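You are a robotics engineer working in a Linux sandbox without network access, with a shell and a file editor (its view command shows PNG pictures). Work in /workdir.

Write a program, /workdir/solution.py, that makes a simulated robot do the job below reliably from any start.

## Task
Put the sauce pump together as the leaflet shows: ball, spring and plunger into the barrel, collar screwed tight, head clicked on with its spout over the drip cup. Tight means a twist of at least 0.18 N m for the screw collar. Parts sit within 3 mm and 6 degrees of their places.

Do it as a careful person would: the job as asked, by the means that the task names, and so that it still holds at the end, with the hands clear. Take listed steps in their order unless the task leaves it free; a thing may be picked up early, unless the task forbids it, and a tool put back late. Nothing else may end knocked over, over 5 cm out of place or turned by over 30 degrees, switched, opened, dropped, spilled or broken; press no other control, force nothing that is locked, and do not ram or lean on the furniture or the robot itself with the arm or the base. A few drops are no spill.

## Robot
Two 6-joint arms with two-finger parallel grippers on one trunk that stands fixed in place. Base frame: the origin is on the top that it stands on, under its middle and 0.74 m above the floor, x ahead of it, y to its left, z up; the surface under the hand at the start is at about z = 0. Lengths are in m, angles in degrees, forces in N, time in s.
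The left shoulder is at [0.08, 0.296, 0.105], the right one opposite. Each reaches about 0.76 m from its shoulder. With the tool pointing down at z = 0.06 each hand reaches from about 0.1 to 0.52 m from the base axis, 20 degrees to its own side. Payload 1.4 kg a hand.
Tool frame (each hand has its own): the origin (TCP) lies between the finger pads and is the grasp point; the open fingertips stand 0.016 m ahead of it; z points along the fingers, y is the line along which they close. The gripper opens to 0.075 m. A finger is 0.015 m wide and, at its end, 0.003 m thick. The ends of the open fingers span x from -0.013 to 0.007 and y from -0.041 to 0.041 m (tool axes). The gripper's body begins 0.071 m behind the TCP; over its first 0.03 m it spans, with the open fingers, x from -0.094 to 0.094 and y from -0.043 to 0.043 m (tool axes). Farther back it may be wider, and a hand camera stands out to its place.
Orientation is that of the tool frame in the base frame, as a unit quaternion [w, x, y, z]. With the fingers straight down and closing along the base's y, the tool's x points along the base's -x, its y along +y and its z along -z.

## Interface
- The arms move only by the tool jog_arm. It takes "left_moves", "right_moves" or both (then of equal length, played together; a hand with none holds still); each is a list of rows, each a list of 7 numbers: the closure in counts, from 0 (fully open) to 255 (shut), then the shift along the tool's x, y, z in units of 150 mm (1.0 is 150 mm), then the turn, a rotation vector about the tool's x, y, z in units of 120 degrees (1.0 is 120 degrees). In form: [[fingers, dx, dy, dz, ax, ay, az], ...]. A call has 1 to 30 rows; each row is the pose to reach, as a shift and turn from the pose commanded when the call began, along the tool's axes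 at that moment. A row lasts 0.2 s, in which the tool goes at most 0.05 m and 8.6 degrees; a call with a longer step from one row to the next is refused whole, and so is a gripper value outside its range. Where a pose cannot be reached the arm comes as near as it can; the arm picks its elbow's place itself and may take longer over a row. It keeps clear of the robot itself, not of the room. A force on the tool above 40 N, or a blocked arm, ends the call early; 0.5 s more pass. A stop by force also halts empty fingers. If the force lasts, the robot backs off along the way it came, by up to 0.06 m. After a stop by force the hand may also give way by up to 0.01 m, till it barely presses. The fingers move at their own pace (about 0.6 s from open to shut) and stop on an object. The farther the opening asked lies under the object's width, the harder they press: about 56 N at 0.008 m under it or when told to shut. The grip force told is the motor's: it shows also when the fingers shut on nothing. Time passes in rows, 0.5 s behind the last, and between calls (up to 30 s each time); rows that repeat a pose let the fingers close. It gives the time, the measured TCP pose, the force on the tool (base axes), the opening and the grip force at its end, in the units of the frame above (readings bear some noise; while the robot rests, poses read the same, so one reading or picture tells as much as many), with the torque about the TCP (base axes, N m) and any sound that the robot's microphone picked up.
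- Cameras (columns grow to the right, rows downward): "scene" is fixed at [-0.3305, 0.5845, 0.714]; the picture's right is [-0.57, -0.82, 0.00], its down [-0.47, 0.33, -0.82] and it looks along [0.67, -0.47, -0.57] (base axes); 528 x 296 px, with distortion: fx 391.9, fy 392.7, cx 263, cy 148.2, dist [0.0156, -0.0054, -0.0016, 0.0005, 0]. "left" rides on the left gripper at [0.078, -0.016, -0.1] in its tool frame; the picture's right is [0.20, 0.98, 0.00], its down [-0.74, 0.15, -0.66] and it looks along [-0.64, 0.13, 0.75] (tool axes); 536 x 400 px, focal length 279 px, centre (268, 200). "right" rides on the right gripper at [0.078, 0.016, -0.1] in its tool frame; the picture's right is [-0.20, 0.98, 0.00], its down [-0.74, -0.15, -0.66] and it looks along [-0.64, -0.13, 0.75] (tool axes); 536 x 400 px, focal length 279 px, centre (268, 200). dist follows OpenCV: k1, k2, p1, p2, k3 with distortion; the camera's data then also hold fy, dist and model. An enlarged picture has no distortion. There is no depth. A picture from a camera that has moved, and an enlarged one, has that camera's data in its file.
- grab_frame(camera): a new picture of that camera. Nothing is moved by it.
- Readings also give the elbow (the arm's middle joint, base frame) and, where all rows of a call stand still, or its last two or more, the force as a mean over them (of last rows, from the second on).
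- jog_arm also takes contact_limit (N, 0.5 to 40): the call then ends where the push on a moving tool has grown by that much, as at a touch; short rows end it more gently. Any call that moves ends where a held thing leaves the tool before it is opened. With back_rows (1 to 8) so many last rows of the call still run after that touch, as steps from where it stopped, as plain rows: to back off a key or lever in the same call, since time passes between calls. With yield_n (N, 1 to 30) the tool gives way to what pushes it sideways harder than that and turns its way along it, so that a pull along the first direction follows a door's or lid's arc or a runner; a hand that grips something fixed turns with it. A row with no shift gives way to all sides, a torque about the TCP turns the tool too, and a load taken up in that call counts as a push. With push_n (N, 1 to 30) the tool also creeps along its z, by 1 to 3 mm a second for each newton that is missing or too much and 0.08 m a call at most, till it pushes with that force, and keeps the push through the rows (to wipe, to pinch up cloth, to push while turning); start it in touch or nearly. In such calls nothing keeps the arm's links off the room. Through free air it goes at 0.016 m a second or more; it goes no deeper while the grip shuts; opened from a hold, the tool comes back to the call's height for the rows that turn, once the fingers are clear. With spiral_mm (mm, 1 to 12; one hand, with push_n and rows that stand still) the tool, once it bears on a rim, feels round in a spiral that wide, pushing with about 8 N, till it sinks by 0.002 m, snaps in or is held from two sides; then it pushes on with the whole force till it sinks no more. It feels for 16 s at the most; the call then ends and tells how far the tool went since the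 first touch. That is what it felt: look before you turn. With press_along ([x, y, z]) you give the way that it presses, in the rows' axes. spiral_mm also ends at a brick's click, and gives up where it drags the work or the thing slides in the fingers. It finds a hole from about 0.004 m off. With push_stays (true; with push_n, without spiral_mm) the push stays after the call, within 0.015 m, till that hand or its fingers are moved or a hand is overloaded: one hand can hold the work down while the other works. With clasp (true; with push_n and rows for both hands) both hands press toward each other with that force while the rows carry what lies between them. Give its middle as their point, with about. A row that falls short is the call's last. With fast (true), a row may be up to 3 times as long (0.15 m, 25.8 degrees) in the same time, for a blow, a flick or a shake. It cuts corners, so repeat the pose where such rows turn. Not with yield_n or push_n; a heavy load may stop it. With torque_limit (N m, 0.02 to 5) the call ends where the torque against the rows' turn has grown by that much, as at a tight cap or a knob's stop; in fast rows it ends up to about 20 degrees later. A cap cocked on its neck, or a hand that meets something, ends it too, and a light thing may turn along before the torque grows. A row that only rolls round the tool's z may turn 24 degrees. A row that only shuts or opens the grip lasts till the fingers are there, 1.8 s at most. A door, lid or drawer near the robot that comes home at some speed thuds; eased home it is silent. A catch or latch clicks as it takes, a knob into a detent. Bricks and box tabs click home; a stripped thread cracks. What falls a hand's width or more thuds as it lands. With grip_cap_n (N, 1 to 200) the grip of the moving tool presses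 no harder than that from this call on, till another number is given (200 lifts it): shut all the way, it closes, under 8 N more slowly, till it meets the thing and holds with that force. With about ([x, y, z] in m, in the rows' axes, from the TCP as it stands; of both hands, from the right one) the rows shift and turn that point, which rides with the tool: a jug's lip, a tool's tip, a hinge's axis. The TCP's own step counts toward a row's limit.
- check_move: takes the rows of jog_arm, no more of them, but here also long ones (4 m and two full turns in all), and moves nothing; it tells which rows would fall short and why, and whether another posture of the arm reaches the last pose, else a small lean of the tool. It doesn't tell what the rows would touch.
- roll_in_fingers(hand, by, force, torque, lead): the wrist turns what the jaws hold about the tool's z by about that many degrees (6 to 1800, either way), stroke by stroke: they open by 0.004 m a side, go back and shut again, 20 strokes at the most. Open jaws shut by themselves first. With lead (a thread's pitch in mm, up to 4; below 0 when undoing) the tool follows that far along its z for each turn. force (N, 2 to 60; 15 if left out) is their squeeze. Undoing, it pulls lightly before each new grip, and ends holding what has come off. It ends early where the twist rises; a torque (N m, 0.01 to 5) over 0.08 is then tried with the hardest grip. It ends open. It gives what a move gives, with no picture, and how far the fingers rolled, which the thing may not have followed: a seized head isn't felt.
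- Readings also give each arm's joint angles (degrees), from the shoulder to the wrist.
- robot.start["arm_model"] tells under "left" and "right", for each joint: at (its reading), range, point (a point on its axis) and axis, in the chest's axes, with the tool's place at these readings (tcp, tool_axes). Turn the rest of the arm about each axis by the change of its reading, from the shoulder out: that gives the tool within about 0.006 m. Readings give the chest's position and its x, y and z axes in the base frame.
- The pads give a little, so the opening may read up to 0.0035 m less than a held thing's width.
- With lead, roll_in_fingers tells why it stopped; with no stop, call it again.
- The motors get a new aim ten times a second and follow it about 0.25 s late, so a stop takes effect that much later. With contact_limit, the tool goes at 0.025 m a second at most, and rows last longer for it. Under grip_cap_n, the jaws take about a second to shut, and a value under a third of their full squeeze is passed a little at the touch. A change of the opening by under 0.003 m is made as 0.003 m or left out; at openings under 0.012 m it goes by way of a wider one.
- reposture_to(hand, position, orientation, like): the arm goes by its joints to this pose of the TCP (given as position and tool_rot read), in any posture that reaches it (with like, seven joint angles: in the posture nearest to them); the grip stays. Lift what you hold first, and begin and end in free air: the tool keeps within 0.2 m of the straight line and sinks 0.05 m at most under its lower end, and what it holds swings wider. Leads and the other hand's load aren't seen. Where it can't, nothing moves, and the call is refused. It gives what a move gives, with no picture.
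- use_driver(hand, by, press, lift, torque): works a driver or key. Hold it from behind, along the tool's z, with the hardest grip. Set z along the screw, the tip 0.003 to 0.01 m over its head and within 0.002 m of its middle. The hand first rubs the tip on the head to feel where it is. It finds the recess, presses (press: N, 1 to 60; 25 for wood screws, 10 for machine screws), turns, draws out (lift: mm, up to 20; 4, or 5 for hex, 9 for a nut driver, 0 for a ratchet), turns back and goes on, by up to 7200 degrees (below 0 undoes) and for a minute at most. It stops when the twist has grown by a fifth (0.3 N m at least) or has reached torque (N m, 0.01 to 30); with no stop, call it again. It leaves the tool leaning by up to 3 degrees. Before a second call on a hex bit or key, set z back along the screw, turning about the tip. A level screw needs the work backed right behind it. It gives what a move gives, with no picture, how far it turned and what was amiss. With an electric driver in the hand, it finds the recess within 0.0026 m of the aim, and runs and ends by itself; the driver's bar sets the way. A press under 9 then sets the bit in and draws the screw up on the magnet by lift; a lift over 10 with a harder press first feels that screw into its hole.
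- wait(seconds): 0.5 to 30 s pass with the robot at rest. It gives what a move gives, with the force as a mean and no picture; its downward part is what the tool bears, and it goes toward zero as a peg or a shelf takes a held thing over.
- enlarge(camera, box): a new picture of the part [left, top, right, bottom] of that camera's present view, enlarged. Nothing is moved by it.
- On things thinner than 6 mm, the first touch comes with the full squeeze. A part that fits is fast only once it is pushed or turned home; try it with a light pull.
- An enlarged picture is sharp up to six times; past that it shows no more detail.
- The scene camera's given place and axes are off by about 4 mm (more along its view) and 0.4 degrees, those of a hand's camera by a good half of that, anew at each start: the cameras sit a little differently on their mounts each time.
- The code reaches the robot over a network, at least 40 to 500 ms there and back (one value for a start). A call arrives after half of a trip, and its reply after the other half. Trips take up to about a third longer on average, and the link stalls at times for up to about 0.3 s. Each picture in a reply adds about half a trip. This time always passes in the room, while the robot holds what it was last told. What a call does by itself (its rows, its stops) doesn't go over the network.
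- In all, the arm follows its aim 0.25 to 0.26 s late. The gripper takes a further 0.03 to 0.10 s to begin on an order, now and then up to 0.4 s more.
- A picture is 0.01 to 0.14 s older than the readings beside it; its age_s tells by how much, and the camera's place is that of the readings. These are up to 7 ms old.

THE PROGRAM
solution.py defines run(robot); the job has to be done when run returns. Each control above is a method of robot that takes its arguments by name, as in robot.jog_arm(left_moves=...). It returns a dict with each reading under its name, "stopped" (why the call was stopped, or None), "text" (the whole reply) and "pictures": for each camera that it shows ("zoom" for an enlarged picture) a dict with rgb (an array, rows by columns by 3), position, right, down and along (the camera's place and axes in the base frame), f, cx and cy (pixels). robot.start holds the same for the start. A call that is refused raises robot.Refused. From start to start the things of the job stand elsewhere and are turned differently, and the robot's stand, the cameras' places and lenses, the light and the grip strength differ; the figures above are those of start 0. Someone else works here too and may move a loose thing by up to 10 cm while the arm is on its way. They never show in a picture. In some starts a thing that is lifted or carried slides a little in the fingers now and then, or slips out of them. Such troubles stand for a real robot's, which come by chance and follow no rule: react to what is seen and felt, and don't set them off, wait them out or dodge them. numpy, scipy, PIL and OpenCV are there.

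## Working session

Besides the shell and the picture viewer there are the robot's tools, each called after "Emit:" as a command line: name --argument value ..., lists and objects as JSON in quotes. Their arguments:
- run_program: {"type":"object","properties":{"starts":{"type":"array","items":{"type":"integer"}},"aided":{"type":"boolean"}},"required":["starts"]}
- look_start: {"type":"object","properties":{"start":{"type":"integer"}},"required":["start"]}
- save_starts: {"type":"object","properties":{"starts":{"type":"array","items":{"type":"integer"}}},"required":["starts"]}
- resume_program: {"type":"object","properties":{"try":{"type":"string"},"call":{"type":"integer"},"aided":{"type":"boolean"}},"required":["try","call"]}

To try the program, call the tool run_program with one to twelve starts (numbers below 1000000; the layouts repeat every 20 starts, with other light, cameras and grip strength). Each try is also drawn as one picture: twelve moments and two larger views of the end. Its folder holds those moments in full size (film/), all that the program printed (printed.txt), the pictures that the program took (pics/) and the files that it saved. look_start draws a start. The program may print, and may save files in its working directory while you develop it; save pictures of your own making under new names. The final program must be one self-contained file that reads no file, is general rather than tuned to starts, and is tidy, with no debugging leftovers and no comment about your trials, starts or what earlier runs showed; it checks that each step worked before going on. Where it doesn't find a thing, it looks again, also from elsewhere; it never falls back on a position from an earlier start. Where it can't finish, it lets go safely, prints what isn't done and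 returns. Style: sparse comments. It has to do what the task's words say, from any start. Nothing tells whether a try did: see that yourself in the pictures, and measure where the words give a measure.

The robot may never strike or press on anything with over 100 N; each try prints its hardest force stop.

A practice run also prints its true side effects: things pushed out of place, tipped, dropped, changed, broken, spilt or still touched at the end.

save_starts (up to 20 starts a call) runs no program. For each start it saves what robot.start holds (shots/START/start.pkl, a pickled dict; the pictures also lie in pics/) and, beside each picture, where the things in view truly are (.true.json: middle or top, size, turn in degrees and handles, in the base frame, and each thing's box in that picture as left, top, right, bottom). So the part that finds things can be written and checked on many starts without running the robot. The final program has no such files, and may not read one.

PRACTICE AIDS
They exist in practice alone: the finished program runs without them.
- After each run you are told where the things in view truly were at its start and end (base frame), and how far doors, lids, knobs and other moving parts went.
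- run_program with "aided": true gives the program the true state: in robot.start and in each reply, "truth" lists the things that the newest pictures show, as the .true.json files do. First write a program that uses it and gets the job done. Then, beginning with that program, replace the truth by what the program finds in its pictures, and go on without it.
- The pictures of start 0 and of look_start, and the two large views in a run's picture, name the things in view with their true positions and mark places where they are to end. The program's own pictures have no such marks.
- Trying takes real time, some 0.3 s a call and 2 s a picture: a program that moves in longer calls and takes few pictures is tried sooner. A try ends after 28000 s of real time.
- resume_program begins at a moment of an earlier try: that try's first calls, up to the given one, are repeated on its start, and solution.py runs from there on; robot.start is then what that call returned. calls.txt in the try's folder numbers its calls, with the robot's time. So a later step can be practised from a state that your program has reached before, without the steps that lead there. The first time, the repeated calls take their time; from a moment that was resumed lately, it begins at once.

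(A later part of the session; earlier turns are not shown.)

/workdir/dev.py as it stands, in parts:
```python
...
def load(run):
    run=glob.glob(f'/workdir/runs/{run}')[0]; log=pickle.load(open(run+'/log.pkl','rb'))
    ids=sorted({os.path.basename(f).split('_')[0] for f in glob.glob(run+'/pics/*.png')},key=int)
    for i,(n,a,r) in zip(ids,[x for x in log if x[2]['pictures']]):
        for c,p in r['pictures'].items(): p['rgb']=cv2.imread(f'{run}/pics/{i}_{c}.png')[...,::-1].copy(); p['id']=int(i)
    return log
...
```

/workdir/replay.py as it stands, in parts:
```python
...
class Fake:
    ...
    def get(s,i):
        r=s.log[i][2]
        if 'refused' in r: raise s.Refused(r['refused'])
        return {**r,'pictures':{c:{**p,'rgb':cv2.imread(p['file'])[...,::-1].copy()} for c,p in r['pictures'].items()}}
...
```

View /workdir/runs/013_start9/film.png

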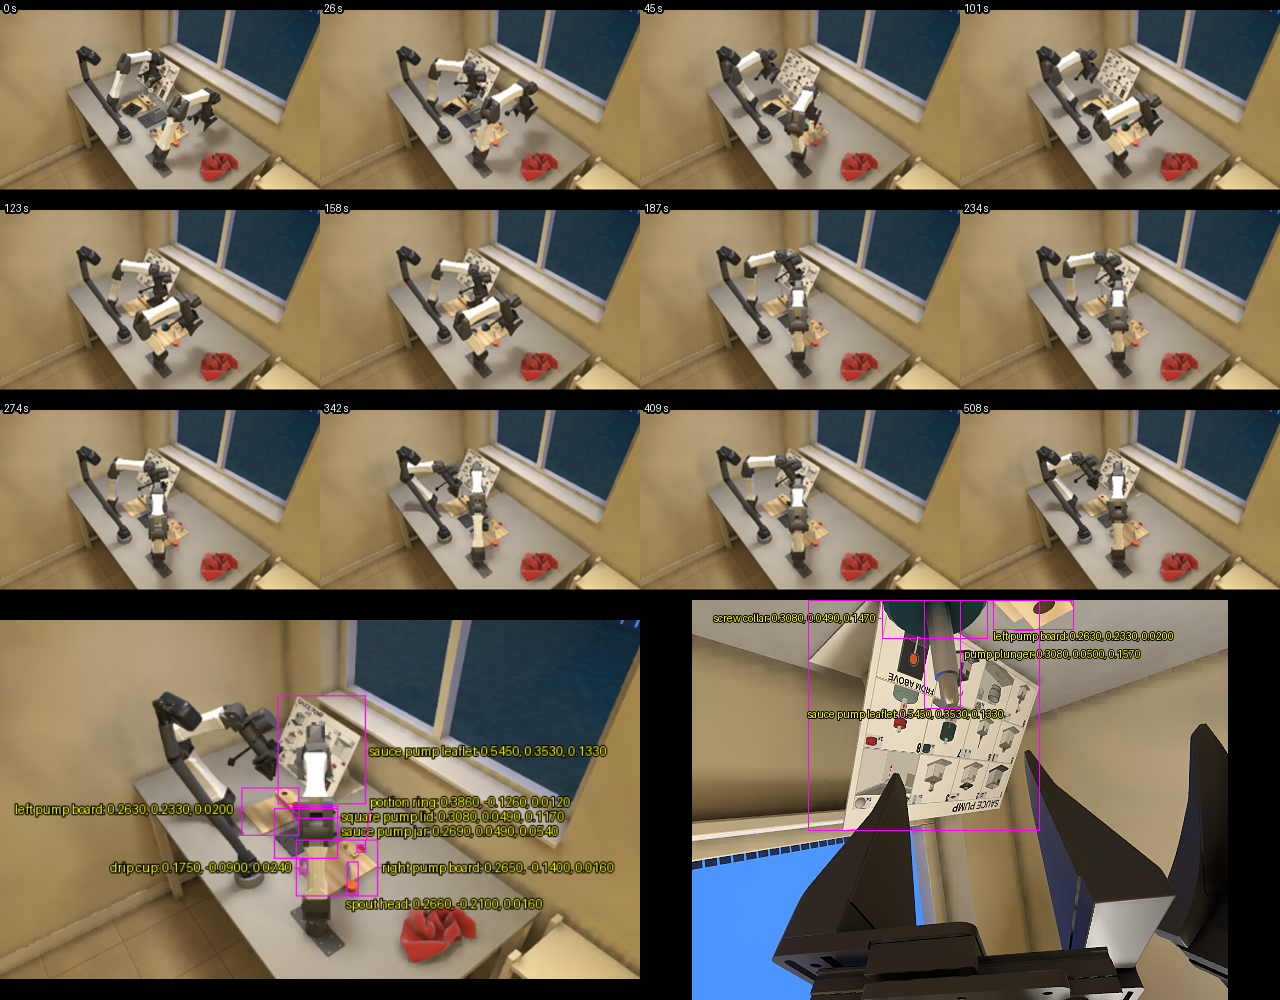

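```bash
cd /workdir; cat lg.py fm.py; ls runs/013_start9 | grep -v fit; python3 lg.py 013_start9 0 400 'adjust|plan|reached|truth|=====' 260
```

```text
import sys,glob,re
f=glob.glob(f'runs/{sys.argv[1]}/log.txt')[0]; a,b=int(sys.argv[2]),int(sys.argv[3]); pat=sys.argv[4] if len(sys.argv)>4 else ''
for l in open(f):
    m=re.match(r'\[(\d+)\]',l)
    if m and a<=int(m[1])<=b and re.search(pat,l):
        l=re.sub(r'\[ +','[',re.sub(r' +',' ',l.rstrip())).replace('; the commanded pose is now the measured one','').replace("'",'').replace('. ',' ').replace(' ]',']')
        l=re.sub(r'name: [a-z ]+, |size: \[.*?\], |, foot_top_z: \[.*?\]|, box: \[.*?\]','',l)
        print(l[:int(sys.argv[5]) if len(sys.argv)>5 else 300])
import sys,glob,cv2,numpy as np
run=glob.glob('runs/'+sys.argv[1])[0]; sc=float(sys.argv[2]); cols=int(sys.argv[3]); ims=[]
for a in sys.argv[4:]:
    n,_,sel=a.partition(':'); im=cv2.imread(f'{run}/fit{int(n):04d}.jpg'); t=[im[:,i:i+536].copy() for i in range(0,im.shape[1],536)]
    for i in (map(int,sel) if sel else range(len(t))):
        if i<len(t): cv2.putText(t[i],f'{n}:{i}',(4,16),0,.5,(0,255,255),2); ims.append(t[i])
while len(ims)%cols: ims.append(np.zeros_like(ims[0]))
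cv2.imwrite('v/a.png',cv2.resize(np.vstack([np.hstack(ims[i:i+cols]) for i in range(0,len(ims),cols)]),None,fx=sc,fy=sc,interpolation=cv2.INTER_AREA if sc<1 else cv2.INTER_CUBIC))
calls.txt
film
film.png
log.pkl
log.txt
pics
printed.txt
solution.py
state_0040_survey.pkl
state_0080_lid.pkl
state_0142_barrel.pkl
state_0179_ball.pkl
state_0224_spring.pkl
state_0274_plunger.pkl
state_0325_collar_on.pkl
state_0330_collar.pkl
[40] adjust [l, l, l, l, l, l, l, l, l, r, r, r, r, r, r, r, r, r] left board s0.80/1420 d[-0.2 -0.1 -0] err[0.7 -0.4 -0.5] tilt 0.1/0 | right board s0.80/1241 d[-0.6 -0.1 -0] err[1.8 -0.2 -0.6] tilt 0.1/0 | jar s0.79/1911 d[-0.5 -0.1 0] err[1.8 -0.1 0.1] tilt
[40] ===== survey t=69 cpu=40
[40] plan lid left cost 2.3 tilt 12
[44] adjust [l] lid s0.92/620 d[-0.2 0 -0] err[0.3 -0.2 1] tilt 0.7/0
[58] adjust [l, r] lid s0.79/944 d[0.8 0 -0.2] err[1.1 -0.1 0.5] tilt 0.4/0 | jar s0.66/525 d[0.1 0.1 -0] err[3.2 -0.1 0.1] tilt 0.2/0
[67] adjust [l, r] lid s0.83/938 d[-0.4 0.1 -0.1] err[1.7 0.2 0.4] tilt 0.4/0 | jar s0.73/527 d[-0.4 -0.1 -0] err[1.8 -0.1 0.2] tilt 0.2/0
[75] reached lid 0.30196769763803694 {centre: [0.307, 0.049, 0.118], yaw: 179.0, tilt: 1}
[80] truth {centre: [0.307, 0.048, 0.117], yaw: 179.0, tilt: 0}
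[80] ===== lid t=0 cpu=46
[80] plan barrel left cost 2.6 tilt 32
[85] adjust [l] barrel s0.82/362 d[-0.6 0 0.1] err[-0.3 -0.2 -0.2] tilt 0.7/0
[100] adjust [l, r] barrel s0.86/533 d[-0.2 -0 -0.2] err[2 0.1 0.5] tilt 0.3/0 | jar s0.80/167 d[-0 0.2 0] err[1.3 -0.3 0.2] tilt 0.2/0 | lid s0.77/614 d[-0.1 0 0.2] err[2 1 0.6] tilt 0.4/0
[110] adjust [l, r] barrel s0.87/545 d[-0.2 0 -0.4] err[1.9 0.6 0.5] tilt 0.1/0 | jar s0.84/162 d[-0.1 0 0] err[1.3 -0.4 0.3] tilt 0.2/0 | lid s0.71/715 d[-0.2 -0 0.1] err[1.7 0.6 0.7] tilt 0.4/0
[137] reached barrel 1.374219209066308 {centre: [0.307, 0.047, 0.09], yaw: 170.0, tilt: 1}
[142] truth {centre: [0.307, 0.047, 0.089], yaw: 170.0, tilt: 0}
[142] ===== barrel t=0 cpu=52
[142] plan ball left cost 3.5 tilt 20
[147] adjust [l] ball s0.84/100 d[0 -0 0.] err[1.8 0.1 0.9] tilt 2.5/0
[161] adjust [l, r] ball s0.90/66 d[0 -0.1 0.1] err[1.2 -0.2 0.6] tilt 0.8/7 | jar s0.71/152 d[0.1 -0.1 -0] err[2.1 -0.1 0.3] tilt 0.2/0 | lid s0.79/403 d[0.1 -0.1 0.1] err[1.8 0.1 0.9] tilt 0.5/0 | barrel s0.76/488 d[0.2 0 0] err[1.9 0.5 0.2] tilt 0.2/0
[170] adjust [l, r] ball s0.77/48 d[0.1 0 0.1] err[1.8 0.5 0.6] tilt 0.3/7 | jar s0.68/157 d[-0 0 -0.] err[2.2 -0.4 0.3] tilt 0.2/0 | lid s0.84/477 d[0 -0 -0.1] err[1.8 -0.2 0.7] tilt 0.5/0 | barrel s0.70/449 d[-0.1 0 -0] err[1.7 0.5 0.1] tilt 0.4/0
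[174] reached ball 110.4162273902777 {centre: [0.308, 0.048, 0.152], yaw: -77.0, tilt: 7}
[179] truth {centre: [0.307, 0.049, 0.063], yaw: -77.0, tilt: 16}
[179] ===== ball t=0 cpu=58
[179] plan spring right cost 2.6 tilt 26
[184] adjust [r] spring s0.74/1644 d[-0 0 0.1] err[1.7 0 0.9] tilt 1.1/0
[198] adjust [r, l] spring s0.80/1807 d[0.2 0.2 0.1] err[2.2 -0.8 2] tilt 1.0/2 | jar s0.67/148 d[0.2 0.2 -0] err[1.8 -0.1 0.3] tilt 0.2/0 | lid s0.80/357 d[0.2 0.1 -0.1] err[1.4 -1 0.6] tilt 0.4/0 | barrel s0.76/370 d[0.1 0.1 0] err[2.1 0.2 0.1] tilt 0.2/0
[207] adjust [r, l] spring s0.80/1915 d[0.1 0 0] err[1.6 -0.8 1.6] tilt 0.4/1 | jar s0.67/143 d[0 0.2 0] err[1.8 0.1 0.3] tilt 0.2/0 | lid s0.73/480 d[0.1 0.1 -0.1] err[1.8 -0 0.2] tilt 0.5/0 | barrel s0.65/388 d[0.1 -0 -0] err[1.8 0.1 0.1] tilt 0.1/0
[219] reached spring 73.89010181383169 {centre: [0.307, 0.051, 0.143], yaw: 23.0, tilt: 1}
[224] truth {centre: [0.307, 0.05, 0.071], yaw: 24.0, tilt: 0}
[224] ===== spring t=0 cpu=70
[224] plan plunger left cost 2.6 tilt 32
[229] adjust [l] plunger s0.80/296 d[-0 0 0.2] err[2.1 0.1 -0.3] tilt 1.1/0
[244] adjust [l, r] plunger s0.83/531 d[-0.1 0.2 0.2] err[2.1 -1 0.1] tilt 0.5/1 | jar s0.81/134 d[-0.2 0.1 0] err[1.7 -0.2 0.4] tilt 0.2/0 | lid s0.81/264 d[0 0.4 0.1] err[1 -0.1 0.7] tilt 0.7/0 | barrel s0.70/379 d[-0.2 0.4 0.1] err[1.1 -0.6 0.3] tilt 0.2/0
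[254] adjust [l, r] plunger s0.83/540 d[-0.1 -0.2 -0] err[2.3 -1 0.8] tilt 0.7/1 | jar s0.85/162 d[0.1 -0 0] err[1.7 -0.2 0.4] tilt 0.2/0 | lid s0.77/401 d[-0 -0.1 0] err[1.2 -0.2 0.8] tilt 0.9/0 | barrel s0.68/429 d[0 0 -0.] err[1.2 -0.3 0.1] tilt 0.4/0
[269] reached plunger -0.4040755664589885 {centre: [0.308, 0.051, 0.157], yaw: -137.0, tilt: 2}
[274] truth {centre: [0.309, 0.049, 0.157], yaw: -137.0, tilt: 0}
[274] ===== plunger t=0 cpu=77
[274] plan collar right cost 2.7 tilt 45
[279] adjust [r] collar s0.92/430 d[-0.3 0.4 -0.2] err[2.9 0.3 0.3] tilt 0.1/0
[293] adjust [r, l] collar s0.81/370 d[-0.2 -0.7 0.4] err[2.1 1.2 0.9] tilt 0.1/0 | jar s0.83/63 d[-0.1 0.3 -0] err[1.3 -0 0.4] tilt 0.2/0 | lid s0.81/95 d[-0 0.5 -0.1] err[1.1 0.9 0.5] tilt 0.9/0 | barrel s0.65/39 d[0 0.1 -0] err[1.1 -0.2 0.1] tilt 0.3/0 | pl
[302] adjust [r, l] collar s0.84/372 d[-0.1 -0.4 0.3] err[2.2 0.9 1] tilt 0.1/0 | jar s0.82/63 d[0.1 0.5 -0] err[1.4 0.2 0.4] tilt 0.2/0 | lid s0.79/101 d[0.2 0.3 -0.1] err[1.3 1.3 0.3] tilt 1.0/0 | barrel s0.65/53 d[0.2 0.1 0] err[1.7 0.3 0.2] tilt 0.3/0 | pl
[325] reached collar 11.471970254519466 {centre: [0.308, 0.049, 0.147], yaw: -76.0, tilt: 0}
[325] ===== collar_on t=501 cpu=86
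[330] truth {centre: [0.308, 0.049, 0.147], yaw: -76.0, tilt: 0}
[330] ===== collar t=0 cpu=86
```

```bash
cd /workdir; python3 lg.py 013_start12 40 82 '' 230; python3 lg.py 013_start11 176 195 '' 230
```

```text
[40] r 11 at [250.2 -327.1 201.6] F [1.1 0.5 1] M [-0.2 -0.2 0.5] w 74.9 g 0
[40] adjust [l, l, l, l, l, l, l, l, l, r, r, r, r, r, r, r, r, r] left board s0.82/1533 d[-0 0.1 -0] err[1.9 0.2 -0.6] tilt 0.0/0 | right board s0.83/890 d[-0.6 -0 -0] err[2.9 -0.5 -0.6] tilt 0.1/0 | jar s0.80/1904 d[-0.3 0.1 0.1
[40] ===== survey t=73 cpu=40
[40] plan lid left cost 2.3 tilt 12
[41] l 2 at [251 326.3 196.6] F [0.2 0.4 0.9] M [0 -0.1 -0.2] w 62.9 g 0
[42] l 13 at [197.8 162 76.5] F [0.3 -1.3 2.2] M [0.6 -0.1 0.6] w 62.9 g 0
[44] adjust [l] lid s0.92/606 d[-0 0 0.] err[1.3 0.1 0.7] tilt 0.5/0
[45] l 1 at [193.6 158.9 72.9] F [1.8 -0.1 1.2] M [0.4 0.3 -0.1] w 62.9 g 0
[46] l 2 at [192.1 158.5 60.4] F [0.6 0.2 1.2] M [0.5 0.2 -0.1] w 62.9 g 0
[47] l 1 at [190.8 159.6 54.8] F [1 -0.4 0.7] M [0.2 0.4 -0.1] w 62.9 g 0
[47] miss [0.7 0.8 0.4] [0.1 0.1 -0]
[48] l 1 at [190.4 159.9 50.1] F [0.6 0.3 1.4] M [0.2 0 -0.6] w 62.9 g 0
[48] miss [1.1 0.6 0.1] [0.1 0.1 -0]
[49] l 1 at [191.1 160.2 46.4] F [0 0.9 1.2] M [0.1 0 0.5] w 62.9 g 0
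[49] miss [0.4 0.3 -0.2] [0.1 0.1 -0.1]
[50] l 1 at [191.5 160 42.8] F [0.3 0.3 0.7] M [0.4 0.1 0] w 62.9 g 0
[50] miss [-0 0.5 0.3] [0.1 -0.1 -0.1]
[51] l 2 at [191.3 160.1 42.2] F [-1.4 0.1 0.1] M [0.3 0.1 -0.1] w 40.8 g 39 {grip_cap_n: 40}
[52] l 12 at [189.4 159.6 85.3] F [0.5 0.2 -2.8] M [-0.4 -0.2 0] w 40.8 g 39
[53] l 29 at [294.1 2.7 162] F [1.8 -2.7 2.1] M [0 0.1 0.8] w 40.8 g 39
[54] r 13 at [208.5 -118.1 139.9] F [0.3 0.2 1] M [-0.2 0 -0.7] w 74.9 g 0
[58] adjust [l, r] lid s0.86/914 d[0.3 -0 0] err[2.6 0 0.6] tilt 0.5/0 | jar s0.76/547 d[0.3 -0 0] err[3.2 -0.1 0.2] tilt 0.1/0
[59] l 1 at [292.5 1.1 161] F [-2 3.1 -3] M [-0.6 -0.5 0.4] w 40.8 g 39
[60] l 1 at [294.8 -0.1 155.2] F [1.7 -2.5 0.4] M [0.3 0.1 0.1] w 40.8 g 38
[61] l 1 at [294.1 1.1 154.1] F [2.2 -3.5 1] M [0.2 -0.1 -0.2] w 40.8 g 39
[61] miss [0.5 -0.2 0.4] [-0.1 -0 0.2]
[62] l 1 at [294.5 0.4 152.4] F [3 -4.9 1.8] M [0.4 -0.1 0.1] w 40.8 g 38
[62] miss [0 0.6 -0.4] [0.1 0 0.3]
[63] l 1 at [294.4 1.1 149.7] F [1.9 -3.1 0.5] M [0.1 0 0.3] w 40.8 g 39
[63] miss [0.1 -0.2 -0.1] [-0.1 -0 0.2]
[67] adjust [l, r] lid s0.83/933 d[-0.3 0.2 0] err[3.1 -0.1 0.2] tilt 0.2/0 | jar s0.73/641 d[-0.3 -0.2 -0] err[2.7 0 0.2] tilt 0.2/0
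[68] l 1 at [294.1 1.6 146.6] F [2 -3.2 0.8] M [-0.1 0.3 -0.1] w 40.8 g 39
[68] miss [-0.8 0.2 -0.4] [-0.1 -0.2 0.3]
[69] l 1 at [293.3 2.2 143.4] F [3.1 -4.1 1.6] M [0.4 0.3 -0.5] w 40.8 g 39
[69] miss [-0.2 -0.3 0.7] [0.1 -0.1 0.2]
[70] l 1 at [293.4 1.9 140.3] F [2.9 -4.4 2] M [0.1 0.2 -0.5] w 40.8 g 38
[70] miss [-0.2 -0 -0.7] [0.1 0 0.2]
[71] l 1 at [293.4 2.6 137.4] F [1.2 -3.1 1.1] M [0.3 0.3 -0.3] w 40.8 g 38
[71] miss [-0.2 -0.7 -0.3] [-0 -0 0.2]
[72] l 1 at [293 2.5 134.8] F [1.9 -1.9 -0.5] M [0.3 0.4 -0.2] w 40.8 g 38
[72] miss [0.1 -0.7 -0.2] [-0 -0 0.2]
[73] l 1 at [293.2 1.7 134] F [2.2 -3.4 0.8] M [0.8 0.3 -0.1] w 40.8 g 39
[73] miss [-0.1 0.2 -1.9] [0.1 0.1 0.2]
[74] l 1 at [293 1.6 133] F [2.4 -2.7 4.2] M [1.2 0.7 0.3] w 40.8 g 38
[74] miss [0 0.3 -5.9] [0.5 0.4 0]
[75] l 1 at [293.1 1.7 132.9] F [1.6 -2.7 3.3] M [1.4 0 -0.1] w 40.8 g 39
[75] miss [-0.1 0.3 -6.8] [0.6 0.3 0]
[75] reached lid -0.18264089127407404 {centre: [0.293, 0.0, 0.117], yaw: 180.0, tilt: 0}
[76] l 2 at [292.6 1.4 133.1] F [0.1 0.2 -2.4] M [0 0.2 0.6] w 40.8 g 38
[77] l 2 at [292.6 1.5 133.2] F [-1.5 1 -0.3] M [-0.4 0.1 0.2] w 51.7 g 0
[78] l 3 at [292.5 2.3 157.4] F [-0.5 -0.3 -0.2] M [-0.1 0.2 0.5] w 51.7 g 0
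[80] truth {centre: [0.293, 0.0, 0.117], yaw: 180.0, tilt: 0}
[80] ===== lid t=0 cpu=48
[80] plan barrel left cost 2.6 tilt 32
[81] r 13 at [248.5 -325.8 199.7] F [-0.8 1.1 -2.6] M [0 -0.6 0.1] w 74.9 g 0
[82] l 2 at [292.7 1.8 157.7] F [-0.2 -0.2 -0.1] M [0.2 0.2 0.3] w 60.8 g 0
[176] r 2 at [354.2 19.1 164.9] F [0.8 1 0.1] M [-0.1 0.1 -0.3] w 18.7 g 0 {heard: thud}
[177] r 3 at [353.4 18.5 186.7] F [-2.2 -2.5 -3.1] M [0.1 -0.1 0.1] w 18.7 g 0
[179] truth {centre: [0.354, 0.021, 0.042], yaw: -63.0, tilt: 45}
[179] ===== ball t=0 cpu=59
[179] plan spring left cost 2.5 tilt 26
[180] r 13 at [249.8 -324.9 206.1] F [0 -0.4 1] M [-0.2 -0.3 0] w 18.7 g 0
[181] l 2 at [252.2 122.8 212.5] F [0.4 0.8 -0.2] M [0 0.3 0.4] w 44.5 g 0
[182] l 15 at [372.5 -160.1 95.8] F [0.4 -1.7 1.5] M [0.4 0.2 -0.6] w 44.5 g 0
[184] adjust [l] spring s0.74/1660 d[-0.1 0.1 0] err[4.1 -2.9 0.7] tilt 0.3/0
[185] l 1 at [372.7 -162.4 101] F [-3.3 3.7 -0.4] M [-0.6 -0.5 -0.3] w 44.5 g 0
[186] l 3 at [368.4 -157.1 69.9] F [3.7 -6.4 1.9] M [0.4 0.5 -0.4] w 44.5 g 0
[187] l 1 at [369.3 -158.6 73.8] F [2.5 -4.8 1.2] M [0.7 0.2 0] w 44.5 g 0
[187] miss [1.9 -1.1 2.3] [-0.5 -0 -0.1]
[188] l 1 at [371.9 -159.2 71.9] F [3.9 -6.9 2.2] M [0.3 -0.2 0.5] w 44.5 g 0
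[188] miss [-0.7 -0.4 -0.8] [-0.1 0.1 -0.1]
[189] l 1 at [370.5 -159.7 65.3] F [3 -5.1 0.7] M [0.5 0.4 -0.1] w 44.5 g 0
[189] miss [0.7 0 1.7] [-0.3 -0.1 0.1]
[190] l 1 at [370.7 -159.5 65] F [1.6 -3.3 0.6] M [0.1 -0.1 0] w 44.5 g 0
[190] miss [0.5 -0.1 -0.9] [-0.2 -0 0]
[191] l 2 at [371.3 -159.6 64.4] F [0.1 -1.3 -0.6] M [0.4 0.1 -0.1] w 21.6 g 15 {grip_cap_n: 12}
[191] Traceback (most recent call last):
```

```bash
cd /workdir; python3 lg.py 013_start12 80 150 '' 200 | grep -v '^\[[0-9]*\] miss' | head -80
```

```text
[80] truth {centre: [0.293, 0.0, 0.117], yaw: 180.0, tilt: 0}
[80] ===== lid t=0 cpu=48
[80] plan barrel left cost 2.6 tilt 32
[81] r 13 at [248.5 -325.8 199.7] F [-0.8 1.1 -2.6] M [0 -0.6 0.1] w 74.9 g 0
[82] l 2 at [292.7 1.8 157.7] F [-0.2 -0.2 -0.1] M [0.2 0.2 0.3] w 60.8 g 0
[83] l 11 at [323.3 150.9 170.8] F [2.4 -0.6 2.4] M [0 0.7 0.5] w 60.8 g 0
[85] adjust [l] barrel s0.83/365 d[-0.6 0.2 0.1] err[1.1 1 1.1] tilt 0.4/0
[86] l 1 at [321.7 151.7 162.7] F [-0.9 0.1 1] M [-0.1 0.4 0.3] w 60.8 g 0
[87] l 2 at [321.3 151.6 151.4] F [0 -0.7 0.3] M [0.1 0.5 -0.1] w 60.8 g 0
[88] l 1 at [320.9 152 144.5] F [0.1 -0.2 0.6] M [0.5 0.2 -0.4] w 60.8 g 0
[89] l 1 at [321.2 152.3 139.3] F [0.8 -1.2 0.4] M [0 0.3 -0.3] w 60.8 g 0
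[90] l 1 at [321.8 152.1 137] F [-0.1 -0.9 1.3] M [0.3 0 0] w 60.8 g 0
[91] l 1 at [321.6 151.7 132.8] F [0.6 -0.2 1.5] M [0.6 0.1 0] w 60.8 g 0
[92] l 2 at [321.9 151.8 132] F [0.3 -0.6 1.1] M [0.6 0.1 0.3] w 37.7 g 29 {grip_cap_n: 30}
[93] l 12 at [320.9 153 173.7] F [-2.2 0.9 -3.2] M [0.1 -0.4 0.1] w 37.7 g 28
[94] l 18 at [292.3 4.7 274.6] F [-2.4 2.5 -4.1] M [-0.4 -0.3 -0.1] w 37.7 g 28
[95] r 13 at [230.5 -84.7 157.9] F [0.8 -0.6 2.3] M [-0.2 0.1 -0.5] w 74.9 g 0
[100] adjust [l, r] barrel s0.91/544 d[-0.3 -0.1 -0.2] err[2.1 0.3 0.5] tilt 0.6/0 | jar s0.83/157 d[-0.1 0.2 0] err[2 -0.2 0.3] tilt 0.2/0 | lid s0.80/585 d[-0.2 -0 0.2] err[2.7 0.3 0.7] tilt 0.4/0
[101] l 1 at [291.9 3.9 276.7] F [-1.7 3.2 -3.7] M [-0.4 -0.4 0.1] w 37.7 g 28
[102] l 1 at [290.8 1.8 269.1] F [2.2 -0.8 2] M [-0.2 -0.1 -0.3] w 37.7 g 28
[103] l 1 at [290.6 3.8 265.1] F [1.5 -2.3 3.4] M [0.4 0.1 -0.1] w 37.7 g 28
[104] l 1 at [291 3.7 264.9] F [0.6 -2.5 2] M [0.4 -0.1 0.1] w 37.7 g 28
[105] l 1 at [290.7 4.6 261.6] F [1.6 -1.6 1.5] M [0.8 -0.1 -0.2] w 37.7 g 29
[110] adjust [l, r] barrel s0.91/555 d[-0.2 0.1 -0.4] err[2.3 0.5 0.6] tilt 0.2/0 | jar s0.83/158 d[-0.1 0.1 0] err[2.1 0.1 0.3] tilt 0.2/0 | lid s0.73/712 d[-0.2 0.1 0.1] err[2.6 0.4 0.8] tilt 0.4/0
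[111] l 1 at [290.9 3.3 260.4] F [1.7 -1 1.5] M [0.4 0.1 0.4] w 37.7 g 28
[112] l 1 at [291.5 3.5 257.9] F [0.8 -2.6 1.6] M [0.5 0.2 0.3] w 37.7 g 28
[113] l 1 at [291.5 2.8 253.5] F [1.1 -1.9 2.7] M [0.4 0.2 0] w 37.7 g 28
[114] l 1 at [291 3.7 250.9] F [1.8 -2.4 1.5] M [0.7 0 -0.1] w 37.7 g 28
[115] l 1 at [291.3 3.6 248.4] F [1 -2 1.8] M [0.5 0.2 0.4] w 37.7 g 28
[116] l 1 at [291.5 3.4 246.2] F [1.9 -1.2 2] M [0.5 0.1 0.3] w 37.7 g 29
[117] l 1 at [291.5 3.3 241.7] F [0.7 -1.8 0.8] M [0.1 0.3 -0.1] w 37.7 g 29
[118] l 1 at [292 3.4 236] F [0.5 -2.1 2.3] M [0.3 -0.1 0.7] w 37.7 g 28
[119] l 1 at [291.6 3.2 231.3] F [1.6 -2.3 1.4] M [0.2 0.2 -0.1] w 37.7 g 28
[120] l 1 at [291.9 3.6 228.4] F [1.7 -3.1 2.5] M [0.4 0.4 1] w 37.7 g 28
[121] l 1 at [291.9 3.4 221.6] F [1.3 -2 1.6] M [0.3 0.4 0.4] w 37.7 g 29
[122] l 1 at [291.8 4 219.5] F [-0.1 -2.3 2] M [0.1 0.5 -0.2] w 37.7 g 28
[123] l 1 at [291.5 3.3 212] F [2.5 -2.4 1.8] M [0.5 0.5 0] w 37.7 g 28
[124] l 1 at [291.9 3.3 206.8] F [1.4 -1.7 1.6] M [0.4 0.7 0.2] w 37.7 g 28
[125] l 1 at [291.6 3.1 202.1] F [2.1 -3.5 2] M [0.8 0.4 0] w 37.7 g 28
[126] l 1 at [291 2.8 196.7] F [2.6 -2.7 2.9] M [0.1 0.5 0] w 37.7 g 28
[127] l 1 at [291.2 3.3 190.8] F [0.9 -2 1.1] M [0.2 0.6 -0.3] w 37.7 g 28
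[128] l 1 at [290.9 3.2 186.6] F [1.8 -3 2.3] M [0.4 0.3 0.3] w 37.7 g 28
[129] l 1 at [291.6 3.5 182] F [1.4 -2.1 2.2] M [0.4 0.3 0.4] w 37.7 g 28
[130] l 1 at [291.2 3.9 175.7] F [0.5 -2.4 1.5] M [0 0.5 0] w 37.7 g 28
[131] l 1 at [291.7 3.4 170.6] F [1.4 -1.7 1.3] M [0.3 0.4 -0.1] w 37.7 g 28
[132] l 1 at [291.5 3.6 166] F [2.6 -1.1 0.9] M [0.2 0.2 0.3] w 37.7 g 28
[133] l 1 at [291 3.5 161.2] F [1.8 -1.4 1.7] M [0.3 0.4 -0.2] w 37.7 g 28
[134] l 1 at [290.7 3.9 155.4] F [1.2 -1.1 1.1] M [0.3 0.4 0.1] w 37.7 g 28
[135] l 1 at [291.6 2.8 152.6] F [1.8 -2 1.3] M [0.4 0 0.1] w 37.7 g 28
[136] l 1 at [291.5 3.3 152.2] F [0.8 -1.8 3.5] M [0.7 0.9 0.6] w 37.7 g 28
[137] l 1 at [291.2 3.3 152.1] F [1.5 -1.2 5.5] M [1 1.5 0.8] w 37.7 g 29
[137] reached barrel 2.150220975177897 {centre: [0.294, -0.001, 0.091], yaw: -107.0, tilt: 1}
[138] l 2 at [290.6 2.8 152.4] F [0.6 1.5 -0.6] M [0.1 0.6 -0.5] w 37.7 g 28
[139] l 2 at [290.9 2.9 152.5] F [0.5 1.4 -0.4] M [0.2 0.1 -0.4] w 48.6 g 0
[140] l 14 at [291.1 4.2 264.9] F [-0.9 2 -1.9] M [-0.2 -0.1 -0.2] w 48.6 g 0
[142] truth {centre: [0.293, -0.001, 0.089], yaw: -106.0, tilt: 0}
[142] ===== barrel t=0 cpu=55
[142] plan ball right cost 3.7 tilt 20
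[143] l 14 at [247.1 324 200.1] F [2 -0.9 1.9] M [0.2 -0.5 0.3] w 48.6 g 0
[144] r 2 at [229.1 -84.1 155.5] F [-0.5 -0.8 0.4] M [-0.2 -0.2 -0.4] w 20.5 g 0
[145] r 7 at [348.4 -189.7 73.9] F [-3.6 -0.7 -3.1] M [-0.1 -0.1 0.4] w 20.5 g 0
[147] adjust [r] ball s0.75/100 d[0 0 0.] err[4.8 0.2 -0.9] tilt 0.1/0
[148] r 1 at [351.4 -188.4 68.7] F [-0.2 0.3 1.6] M [0.1 0.4 0.4] w 20.5 g 0
[149] r 2 at [348.6 -190.5 55.2] F [-0.6 1 1.1] M [0 0.6 0.2] w 20.5 g 0
[150] r 1 at [347.3 -190.7 50.3] F [0.9 -0.2 1.5] M [0.1 0.3 0.1] w 20.5 g 0
```

```bash
cd /workdir; python3 lg.py 013_start12 150 310 'adjust|plan|reached|truth|=====|heard|stop' 300; python3 lg.py 013_start12 238 262 '' 160
```

```text
[161] adjust [r, l] ball s0.43/51 d[0 -0.2 0.1] err[0.6 0.3 -1.5] tilt 3.6/3 | jar s0.66/139 d[0 0 -0.] err[2.6 0.2 0.3] tilt 0.2/0 | lid s0.87/395 d[0 -0 -0.] err[2.5 0.6 0.5] tilt 0.3/0 | barrel s0.82/473 d[0.1 -0.1 0] err[2.5 1 0.7] tilt 0.2/0
[170] adjust [r, l] ball s0.77/52 d[0.1 0 -0] err[1.9 1.1 0.7] tilt 0.6/4 | jar s0.69/140 d[-0 -0 -0.] err[2.4 0.1 0.3] tilt 0.2/0 | lid s0.80/490 d[0 -0.1 0] err[2.6 0.4 0.6] tilt 0.4/0 | barrel s0.77/455 d[-0 -0.1 0] err[2.4 0.7 0.7] tilt 0.4/0
[174] reached ball 108.23209231408153 {centre: [0.294, -0.002, 0.15], yaw: -63.0, tilt: 4}
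[179] truth {centre: [0.294, -0.001, 0.063], yaw: -59.0, tilt: 9}
[179] ===== ball t=0 cpu=60
[179] plan spring right cost 2.5 tilt 26
[184] adjust [r] spring s0.76/1611 d[0.2 0.1 -0.2] err[1.7 -0.4 0.7] tilt 0.7/0
[198] adjust [r, l] spring s0.82/2040 d[0 -0.3 0] err[2.6 -0.9 1.4] tilt 0.8/1 | jar s0.71/159 d[0.2 -0 -0] err[2.1 0.1 0.3] tilt 0.2/0 | lid s0.36/447 d[0.2 -0.2 0] err[-21.5 10.6 -7.2] tilt 0.4/0 | barrel s0.29/482 d[0.2 -0.1 -0] err[-22.1 10.6 -7.6] tilt 0.3/0
[207] adjust [r, l] spring s0.80/2036 d[-0.1 -0.2 -0.1] err[3.2 -0.6 2.3] tilt 0.2/0 | jar s0.67/161 d[0.2 0.1 -0] err[2.2 0.1 0.3] tilt 0.2/0 | lid s0.30/550 d[0 -0.1 0.1] err[-21.7 10.1 -7.1] tilt 0.5/0 | barrel s0.32/492 d[-0 -0.1 -0] err[-22.1 11.3 -7.8] tilt 0.4/0
[211] reached spring 115.56045741926553 {centre: [0.294, 0.002, 0.186], yaw: -44.0, tilt: 0}
[216] truth {centre: [0.133, 0.073, 0.012], yaw: -86.0, tilt: 88}
[216] ===== spring t=0 cpu=72
[216] plan plunger left cost 2.6 tilt 32
[221] adjust [l] plunger s0.90/308 d[-0.2 0 0.4] err[1.6 0.6 0.6] tilt 0.6/0
[236] adjust [l, r] plunger s0.86/535 d[0.2 -0.1 0] err[2.1 -0.3 0.6] tilt 1.7/1 | jar s0.68/132 d[0.1 0 0] err[2 0 0.4] tilt 0.2/0 | lid s0.24/229 d[0.1 0.3 0.1] err[-21.2 10.5 -6.8] tilt 0.5/0 | barrel s0.24/339 d[0.2 -0 0] err[-21 11.8 -7.8] tilt 0.5/0
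[246] adjust [l, r] plunger s0.86/537 d[-0.1 -0.1 -0.1] err[3.4 0.6 1.7] tilt 0.5/1 | jar s0.70/136 d[-0 0.1 0] err[2 0 0.4] tilt 0.3/0 | lid s0.27/335 d[-0 0.2 0.1] err[-20.9 10.7 -6.8] tilt 0.5/0 | barrel s0.30/396 d[-0.1 0.1 0] err[-21.8 12.4 -7.8] tilt 0.5/0
[249] reached plunger 54.612765371312726 {centre: [0.296, 0.0, 0.212], yaw: -121.0, tilt: 3}
[254] truth {centre: [0.131, 0.005, 0.009], yaw: 120.0, tilt: 95}
[254] ===== plunger t=0 cpu=80
[254] plan collar right cost 2.6 tilt 45
[259] adjust [r] collar s0.93/425 d[-0.1 -0 0] err[2.8 0.3 0.6] tilt 0.1/0
[273] adjust [r, l] collar s0.86/375 d[0 -0.9 0.1] err[1.2 0.7 1.3] tilt 0.2/0 | jar s0.56/80 d[-0.1 0.3 -0] err[2.6 0.4 0.4] tilt 0.3/0 | lid s0.12/78 d[0.1 -0.1 0] err[-20.8 10.3 -6.7] tilt 0.5/0 | barrel s0.18/39 d[-0 -0 0.] err[-21 12.1 -7.8] tilt 0.5/0 | plunger s0.27/213 d[-0.1 0.1 -0] err[167
[282] adjust [r, l] collar s0.85/363 d[0.2 -0.3 -0.2] err[3.1 0.3 0.9] tilt 0.2/0 | jar s0.60/83 d[-0.2 0 -0] err[2.4 0.3 0.4] tilt 0.3/0 | lid s0.17/97 d[-0.2 0 0] err[-21.3 10.2 -6.7] tilt 0.5/0 | barrel s0.24/51 d[0.2 -0.2 0] err[-20.6 11.7 -7.7] tilt 0.5/0 | plunger s0.20/258 d[-0 0 -0.3] err[16
[300] reached collar 39.048267249924706 {centre: [0.299, 0.004, 0.175], yaw: 46.0, tilt: 2}
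[300] ===== collar_on t=497 cpu=88
[305] truth {centre: [0.29, 0.015, 0.145], yaw: 49.0, tilt: 90}
[305] ===== collar t=0 cpu=88
[238] l 1 at [291.9 5.5 256.3] F [1.8 -1 2] M [0.7 0.4 -0.3] w 10.9 g 22
[239] l 1 at [292 5.5 251.2] F [-0.4 -0.3 -2.2] M [0.4 -0.2 0.3] w 10.9 g 21
[239] miss [0.6 -0.1 0.4] [0.1 0 0]
[240] l 1 at [291.9 4.6 248.9] F [0.6 -1.1 0.2] M [0.4 0.4 -0.1] w 10.9 g 22
[240] miss [0.7 0.7 0.2] [0.1 0 0]
[241] l 1 at [292.4 5.2 248] F [0.2 -0.4 0.2] M [0.2 -0.3 0] w 10.9 g 22
[241] miss [-0.3 0.5 -1.5] [0.3 0.3 0.1]
[246] adjust [l, r] plunger s0.86/537 d[-0.1 -0.1 -0.1] err[3.4 0.6 1.7] tilt 0.5/1 | jar s0.70/136 d[-0 0.1 0] err[2 0 0.4] tilt 0.3/0 | lid s0.27/335 d[-0 0.2
[247] l 1 at [291.8 4.9 247.9] F [0.8 0.1 1] M [0 -0.3 -0.5] w 10.9 g 22
[247] miss [0 0.4 -3.3] [0.3 0.2 0.3]
[248] l 1 at [292.2 5.3 247.7] F [2.3 -1 3.4] M [0.5 0.7 0.1] w 10.9 g 22
[248] miss [-0.7 0.6 -5.2] [0.7 0.5 0.2]
[249] l 1 at [291.6 4.3 246.9] F [1.5 -1.1 6.4] M [1.6 0.5 -0.1] w 10.9 g 21
[249] miss [-1.6 3.7 -9.1] [2 1.4 0.3]
[249] reached plunger 54.612765371312726 {centre: [0.296, 0.0, 0.212], yaw: -121.0, tilt: 3}
[250] l 2 at [291.7 3.9 247.6] F [-0.1 2.4 -3.6] M [0 -0.1 -0.2] w 10.9 g 21
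[251] l 2 at [292.2 2.8 248.3] F [0.6 -1.1 0.4] M [-0.2 0 -0.4] w 22.1 g 0
[252] l 3 at [292.1 3.3 270.2] F [-1.4 2 -4.7] M [-0.4 0 -0.1] w 22.1 g 0
[254] truth {centre: [0.131, 0.005, 0.009], yaw: 120.0, tilt: 95}
[254] ===== plunger t=0 cpu=80
[254] plan collar right cost 2.6 tilt 45
[255] l 14 at [247.5 323 200.7] F [2.3 -0.6 2.7] M [0.2 -0.4 0.3] w 22.1 g 0
[256] r 2 at [225.9 -83.1 170.9] F [0.8 0 1.2] M [0 0.4 -0.3] w 73.6 g 0
[257] r 11 at [307.1 -134.7 73.4] F [-0.6 1.3 0.2] M [-0.1 0.4 -0.1] w 73.6 g 0
[259] adjust [r] collar s0.93/425 d[-0.1 -0 0] err[2.8 0.3 0.6] tilt 0.1/0
[260] r 1 at [307.9 -136.3 70.4] F [1.4 0.3 -0.8] M [-0.3 0.4 0.6] w 73.6 g 0
[261] r 2 at [309 -135.6 57.4] F [-0.1 0.5 1.8] M [-0.4 0.4 -0.2] w 73.6 g 0
[262] r 1 at [309.5 -135.3 52.1] F [0.1 -0.1 1.3] M [0 0.4 0.2] w 73.6 g 0
[262] miss [-0.8 0 -0.2] [0.1 -0 0.2]
```

View /workdir/runs/013_start12/film.png

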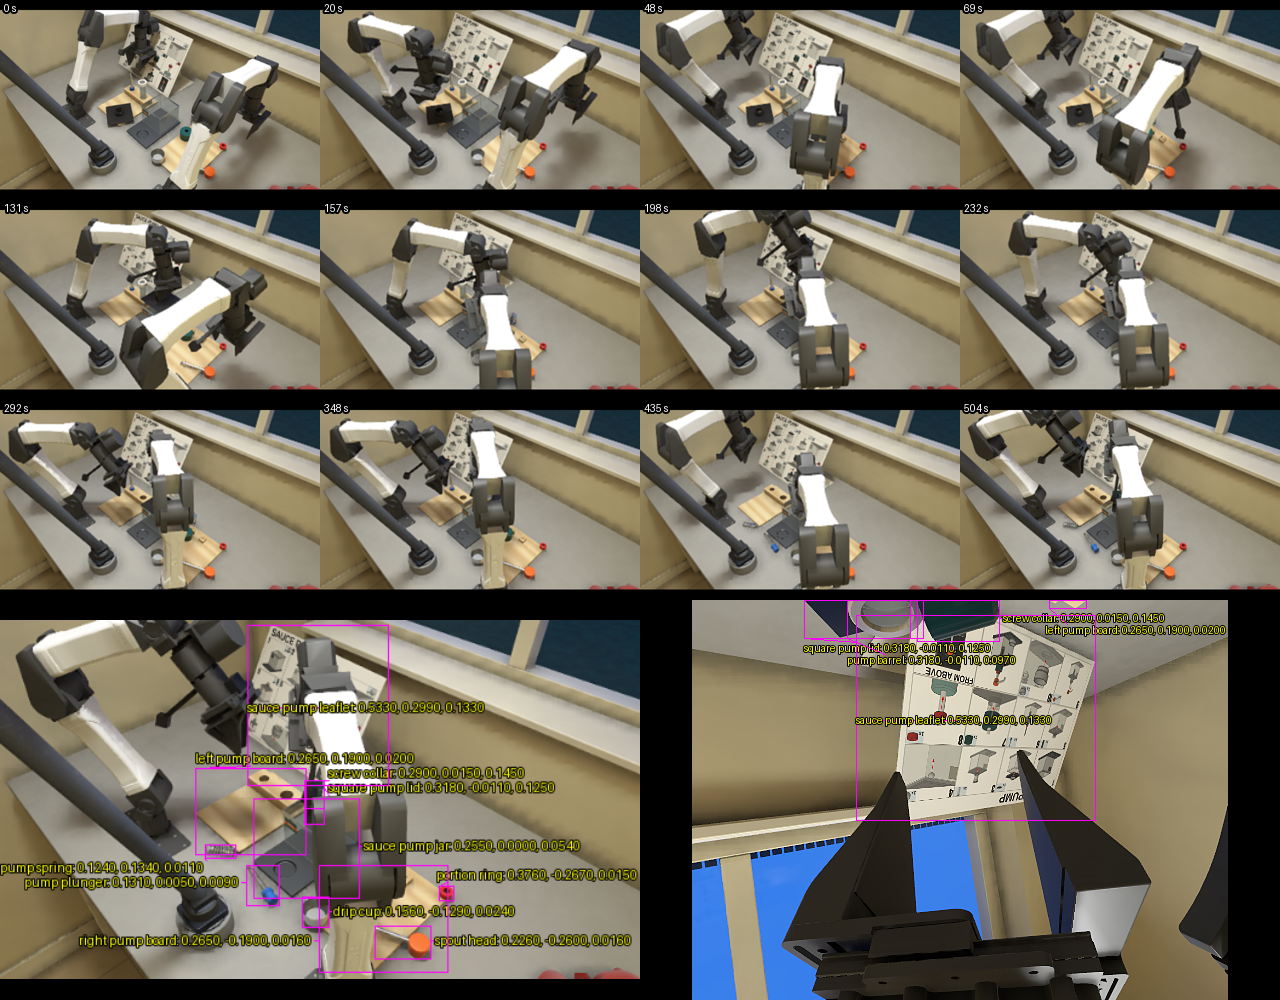

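```bash
cd /workdir; python3 lg.py 013_start12 174 198 '' 200; cat replay.py; python3 - <<'E'
import pickle
L=pickle.load(open('runs/013_start12/log.pkl','rb'))
for i in range(178,199):
    for t in L[i][2].get('truth',[]):
        if 'lid' in t['name']: print(i,L[i][0],t['centre'],t['yaw'])
E
```

```text
[174] r 1 at [294.4 0.3 162.2] F [1.5 1.8 1.6] M [-0.6 0.5 0.1] w 12.7 g 14
[174] miss [0.3 -0.3 1.8] [0.3 0 -0]
[174] reached ball 108.23209231408153 {centre: [0.294, -0.002, 0.15], yaw: -63.0, tilt: 4}
[175] r 2 at [294.6 0.1 162] F [0.2 -0.2 0.8] M [-0.1 0.6 0] w 12.7 g 14
[176] r 2 at [294.2 0.6 163.2] F [0.9 -0.2 0.8] M [0.3 -0.2 0.3] w 18.5 g 0
[177] r 3 at [294 -1.3 183.6] F [-4 -3.4 -2.9] M [0.6 -0.1 0.6] w 18.5 g 0
[179] truth {centre: [0.294, -0.001, 0.063], yaw: -59.0, tilt: 9}
[179] ===== ball t=0 cpu=60
[179] plan spring right cost 2.5 tilt 26
[180] l 14 at [248.5 325.7 196.1] F [-0.9 -1 -1.6] M [0.2 0.1 -0.4] w 48.6 g 0
[181] r 2 at [297.1 -2.4 184.4] F [-2.3 -2.4 -1.7] M [0.7 -0.1 -0.1] w 44.5 g 0
[182] r 13 at [391.7 -103.2 90.4] F [5.1 1.7 1] M [-0.5 0.5 0] w 44.5 g 0
[184] adjust [r] spring s0.76/1611 d[0.2 0.1 -0.2] err[1.7 -0.4 0.7] tilt 0.7/0
[185] r 1 at [389.7 -104.7 86] F [3.6 1.6 0.6] M [0.2 0.4 -0.1] w 44.5 g 0
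[186] r 2 at [389.9 -104.8 74.2] F [1.6 0.2 1.4] M [-0.3 0.3 -0.4] w 44.5 g 0
[187] r 1 at [390.8 -104.8 68.9] F [0.2 -1 1.9] M [0.2 1.2 -0.4] w 44.5 g 0
[187] miss [-0.7 0.1 -2] [-0 0.4 -0.1]
[188] r 1 at [390.8 -105.1 63.8] F [-0.2 -0.2 0.6] M [-0.2 0.4 0.1] w 44.5 g 0
[188] miss [-0.7 0.5 -1.9] [-0.1 0.6 -0.1]
[189] r 1 at [389.9 -105.6 55.9] F [1 -0.9 1.7] M [-0.3 0.1 0] w 44.5 g 0
[189] miss [0.2 1 2.1] [0.1 0.3 -0]
[190] r 1 at [390.7 -105.6 55.4] F [1.5 0.5 1.2] M [-0.2 0.3 0.1] w 44.5 g 0
[190] miss [-0.6 1 -0.5] [0.1 0.4 0.1]
[191] r 2 at [389.6 -104.9 53.1] F [-1.3 -1.2 0.9] M [-0.2 0.3 0.5] w 22.6 g 7 {grip_cap_n: 12}
[192] r 12 at [389.7 -104.9 96.4] F [-0.2 -0.2 -1.3] M [0.5 -0.1 0.1] w 22.6 g 7
[193] r 16 at [289.5 -6.1 222.8] F [0.7 0.4 -1] M [0.8 -0.4 -0.1] w 22.6 g 7
[194] l 14 at [201.5 121.9 184.1] F [0.6 -0.1 1.2] M [0.5 0 0.2] w 48.6 g 0
[198] adjust [r, l] spring s0.82/2040 d[0 -0.3 0] err[2.6 -0.9 1.4] tilt 0.8/1 | jar s0.71/159 d[0.2 -0 -0] err[2.1 0.1 0.3] tilt 0.2/0 | lid s0.36/447 d[0.2 -0.2 0] err[-21.5 10.6 -7.2] tilt 0.4/0 | 
"""replay.py RUN [cur extras...]: reruns a try offline on its logged replies; use via import for poking."""
import os; os.environ['OPENBLAS_NUM_THREADS']='1'
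import sys,glob,pickle,cv2,tempfile,build,numpy as np
class End(BaseException): pass
class Fake:
    class Refused(Exception): pass
    def __init__(s,run,stop=10**9):
        s.dir=glob.glob(f'/workdir/runs/{run}')[0]; s.log=pickle.load(open(s.dir+'/log.pkl','rb')); s.i=0; s.stop=stop
        ids=sorted({os.path.basename(f).split('_')[0] for f in glob.glob(s.dir+'/pics/*.png')},key=int); w=[x for x in s.log if x[2]['pictures']]
        for i,(n,a,r) in zip(ids[len(ids)-len(w):],w):
            for c,p in r['pictures'].items(): p['file']=f'{s.dir}/pics/{i}_{c}.png'
        s.start=s.get(0)
    def get(s,i):
        r=s.log[i][2]
        if 'refused' in r: raise s.Refused(r['refused'])
        return {**r,'pictures':{c:{**p,'rgb':cv2.imread(p['file'])[...,::-1].copy()} for c,p in r['pictures'].items()}}
    def __getattr__(s,n):
        def f(**k):
            s.i+=1
            if s.i>=min(len(s.log),s.stop): raise End()
            if s.log[s.i][0]!=n: print('DIVERGED at',s.i,n,s.log[s.i][0]); raise End()
            return s.get(s.i)
        return f
def replay(run,stop=10**9,source=None):
    f=Fake(run,stop); g={'__name__':'sol'}; exec(compile(open(source or f.dir+'/solution.py').read(),'sol','exec'),g)
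    mk=g['make_job']; g['make_job']=lambda r:g.setdefault('JOB',mk(r)); os.makedirs('/tmp/rp',exist_ok=True); os.chdir('/tmp/rp')
    try: g['run'](f)
    except End as e:
        tb=e.__traceback__; g['FRAMES']={}
        while tb: g['FRAMES'][tb.tb_frame.f_code.co_name]=tb.tb_frame.f_locals; tb=tb.tb_next
    os.chdir('/workdir'); return g
178 grab_frame [0.293, 0.0, 0.117] 180.0
179 enlarge [0.293, 0.0, 0.117] 180.0
180 jog_arm [0.293, 0.0, 0.117] 180.0
181 jog_arm [0.293, 0.001, 0.119] -180.0
182 jog_arm [0.331, -0.021, 0.123] -145.0
183 grab_frame [0.331, -0.021, 0.123] -145.0
184 enlarge [0.331, -0.021, 0.123] -145.0
185 jog_arm [0.331, -0.021, 0.123] -145.0
186 jog_arm [0.331, -0.021, 0.123] -145.0
187 jog_arm [0.331, -0.021, 0.123] -145.0
188 jog_arm [0.332, -0.02, 0.123] -146.0
189 jog_arm [0.331, -0.02, 0.123] -146.0
190 jog_arm [0.331, -0.02, 0.123] -146.0
191 jog_arm [0.331, -0.02, 0.123] -146.0
192 jog_arm [0.331, -0.02, 0.123] -146.0
193 jog_arm [0.318, -0.011, 0.125] -134.0
194 jog_arm [0.318, -0.011, 0.125] -134.0
195 grab_frame [0.318, -0.011, 0.125] -134.0
196 enlarge [0.318, -0.011, 0.125] -134.0
197 grab_frame [0.318, -0.011, 0.125] -134.0
198 enlarge [0.318, -0.011, 0.125] -134.0
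```

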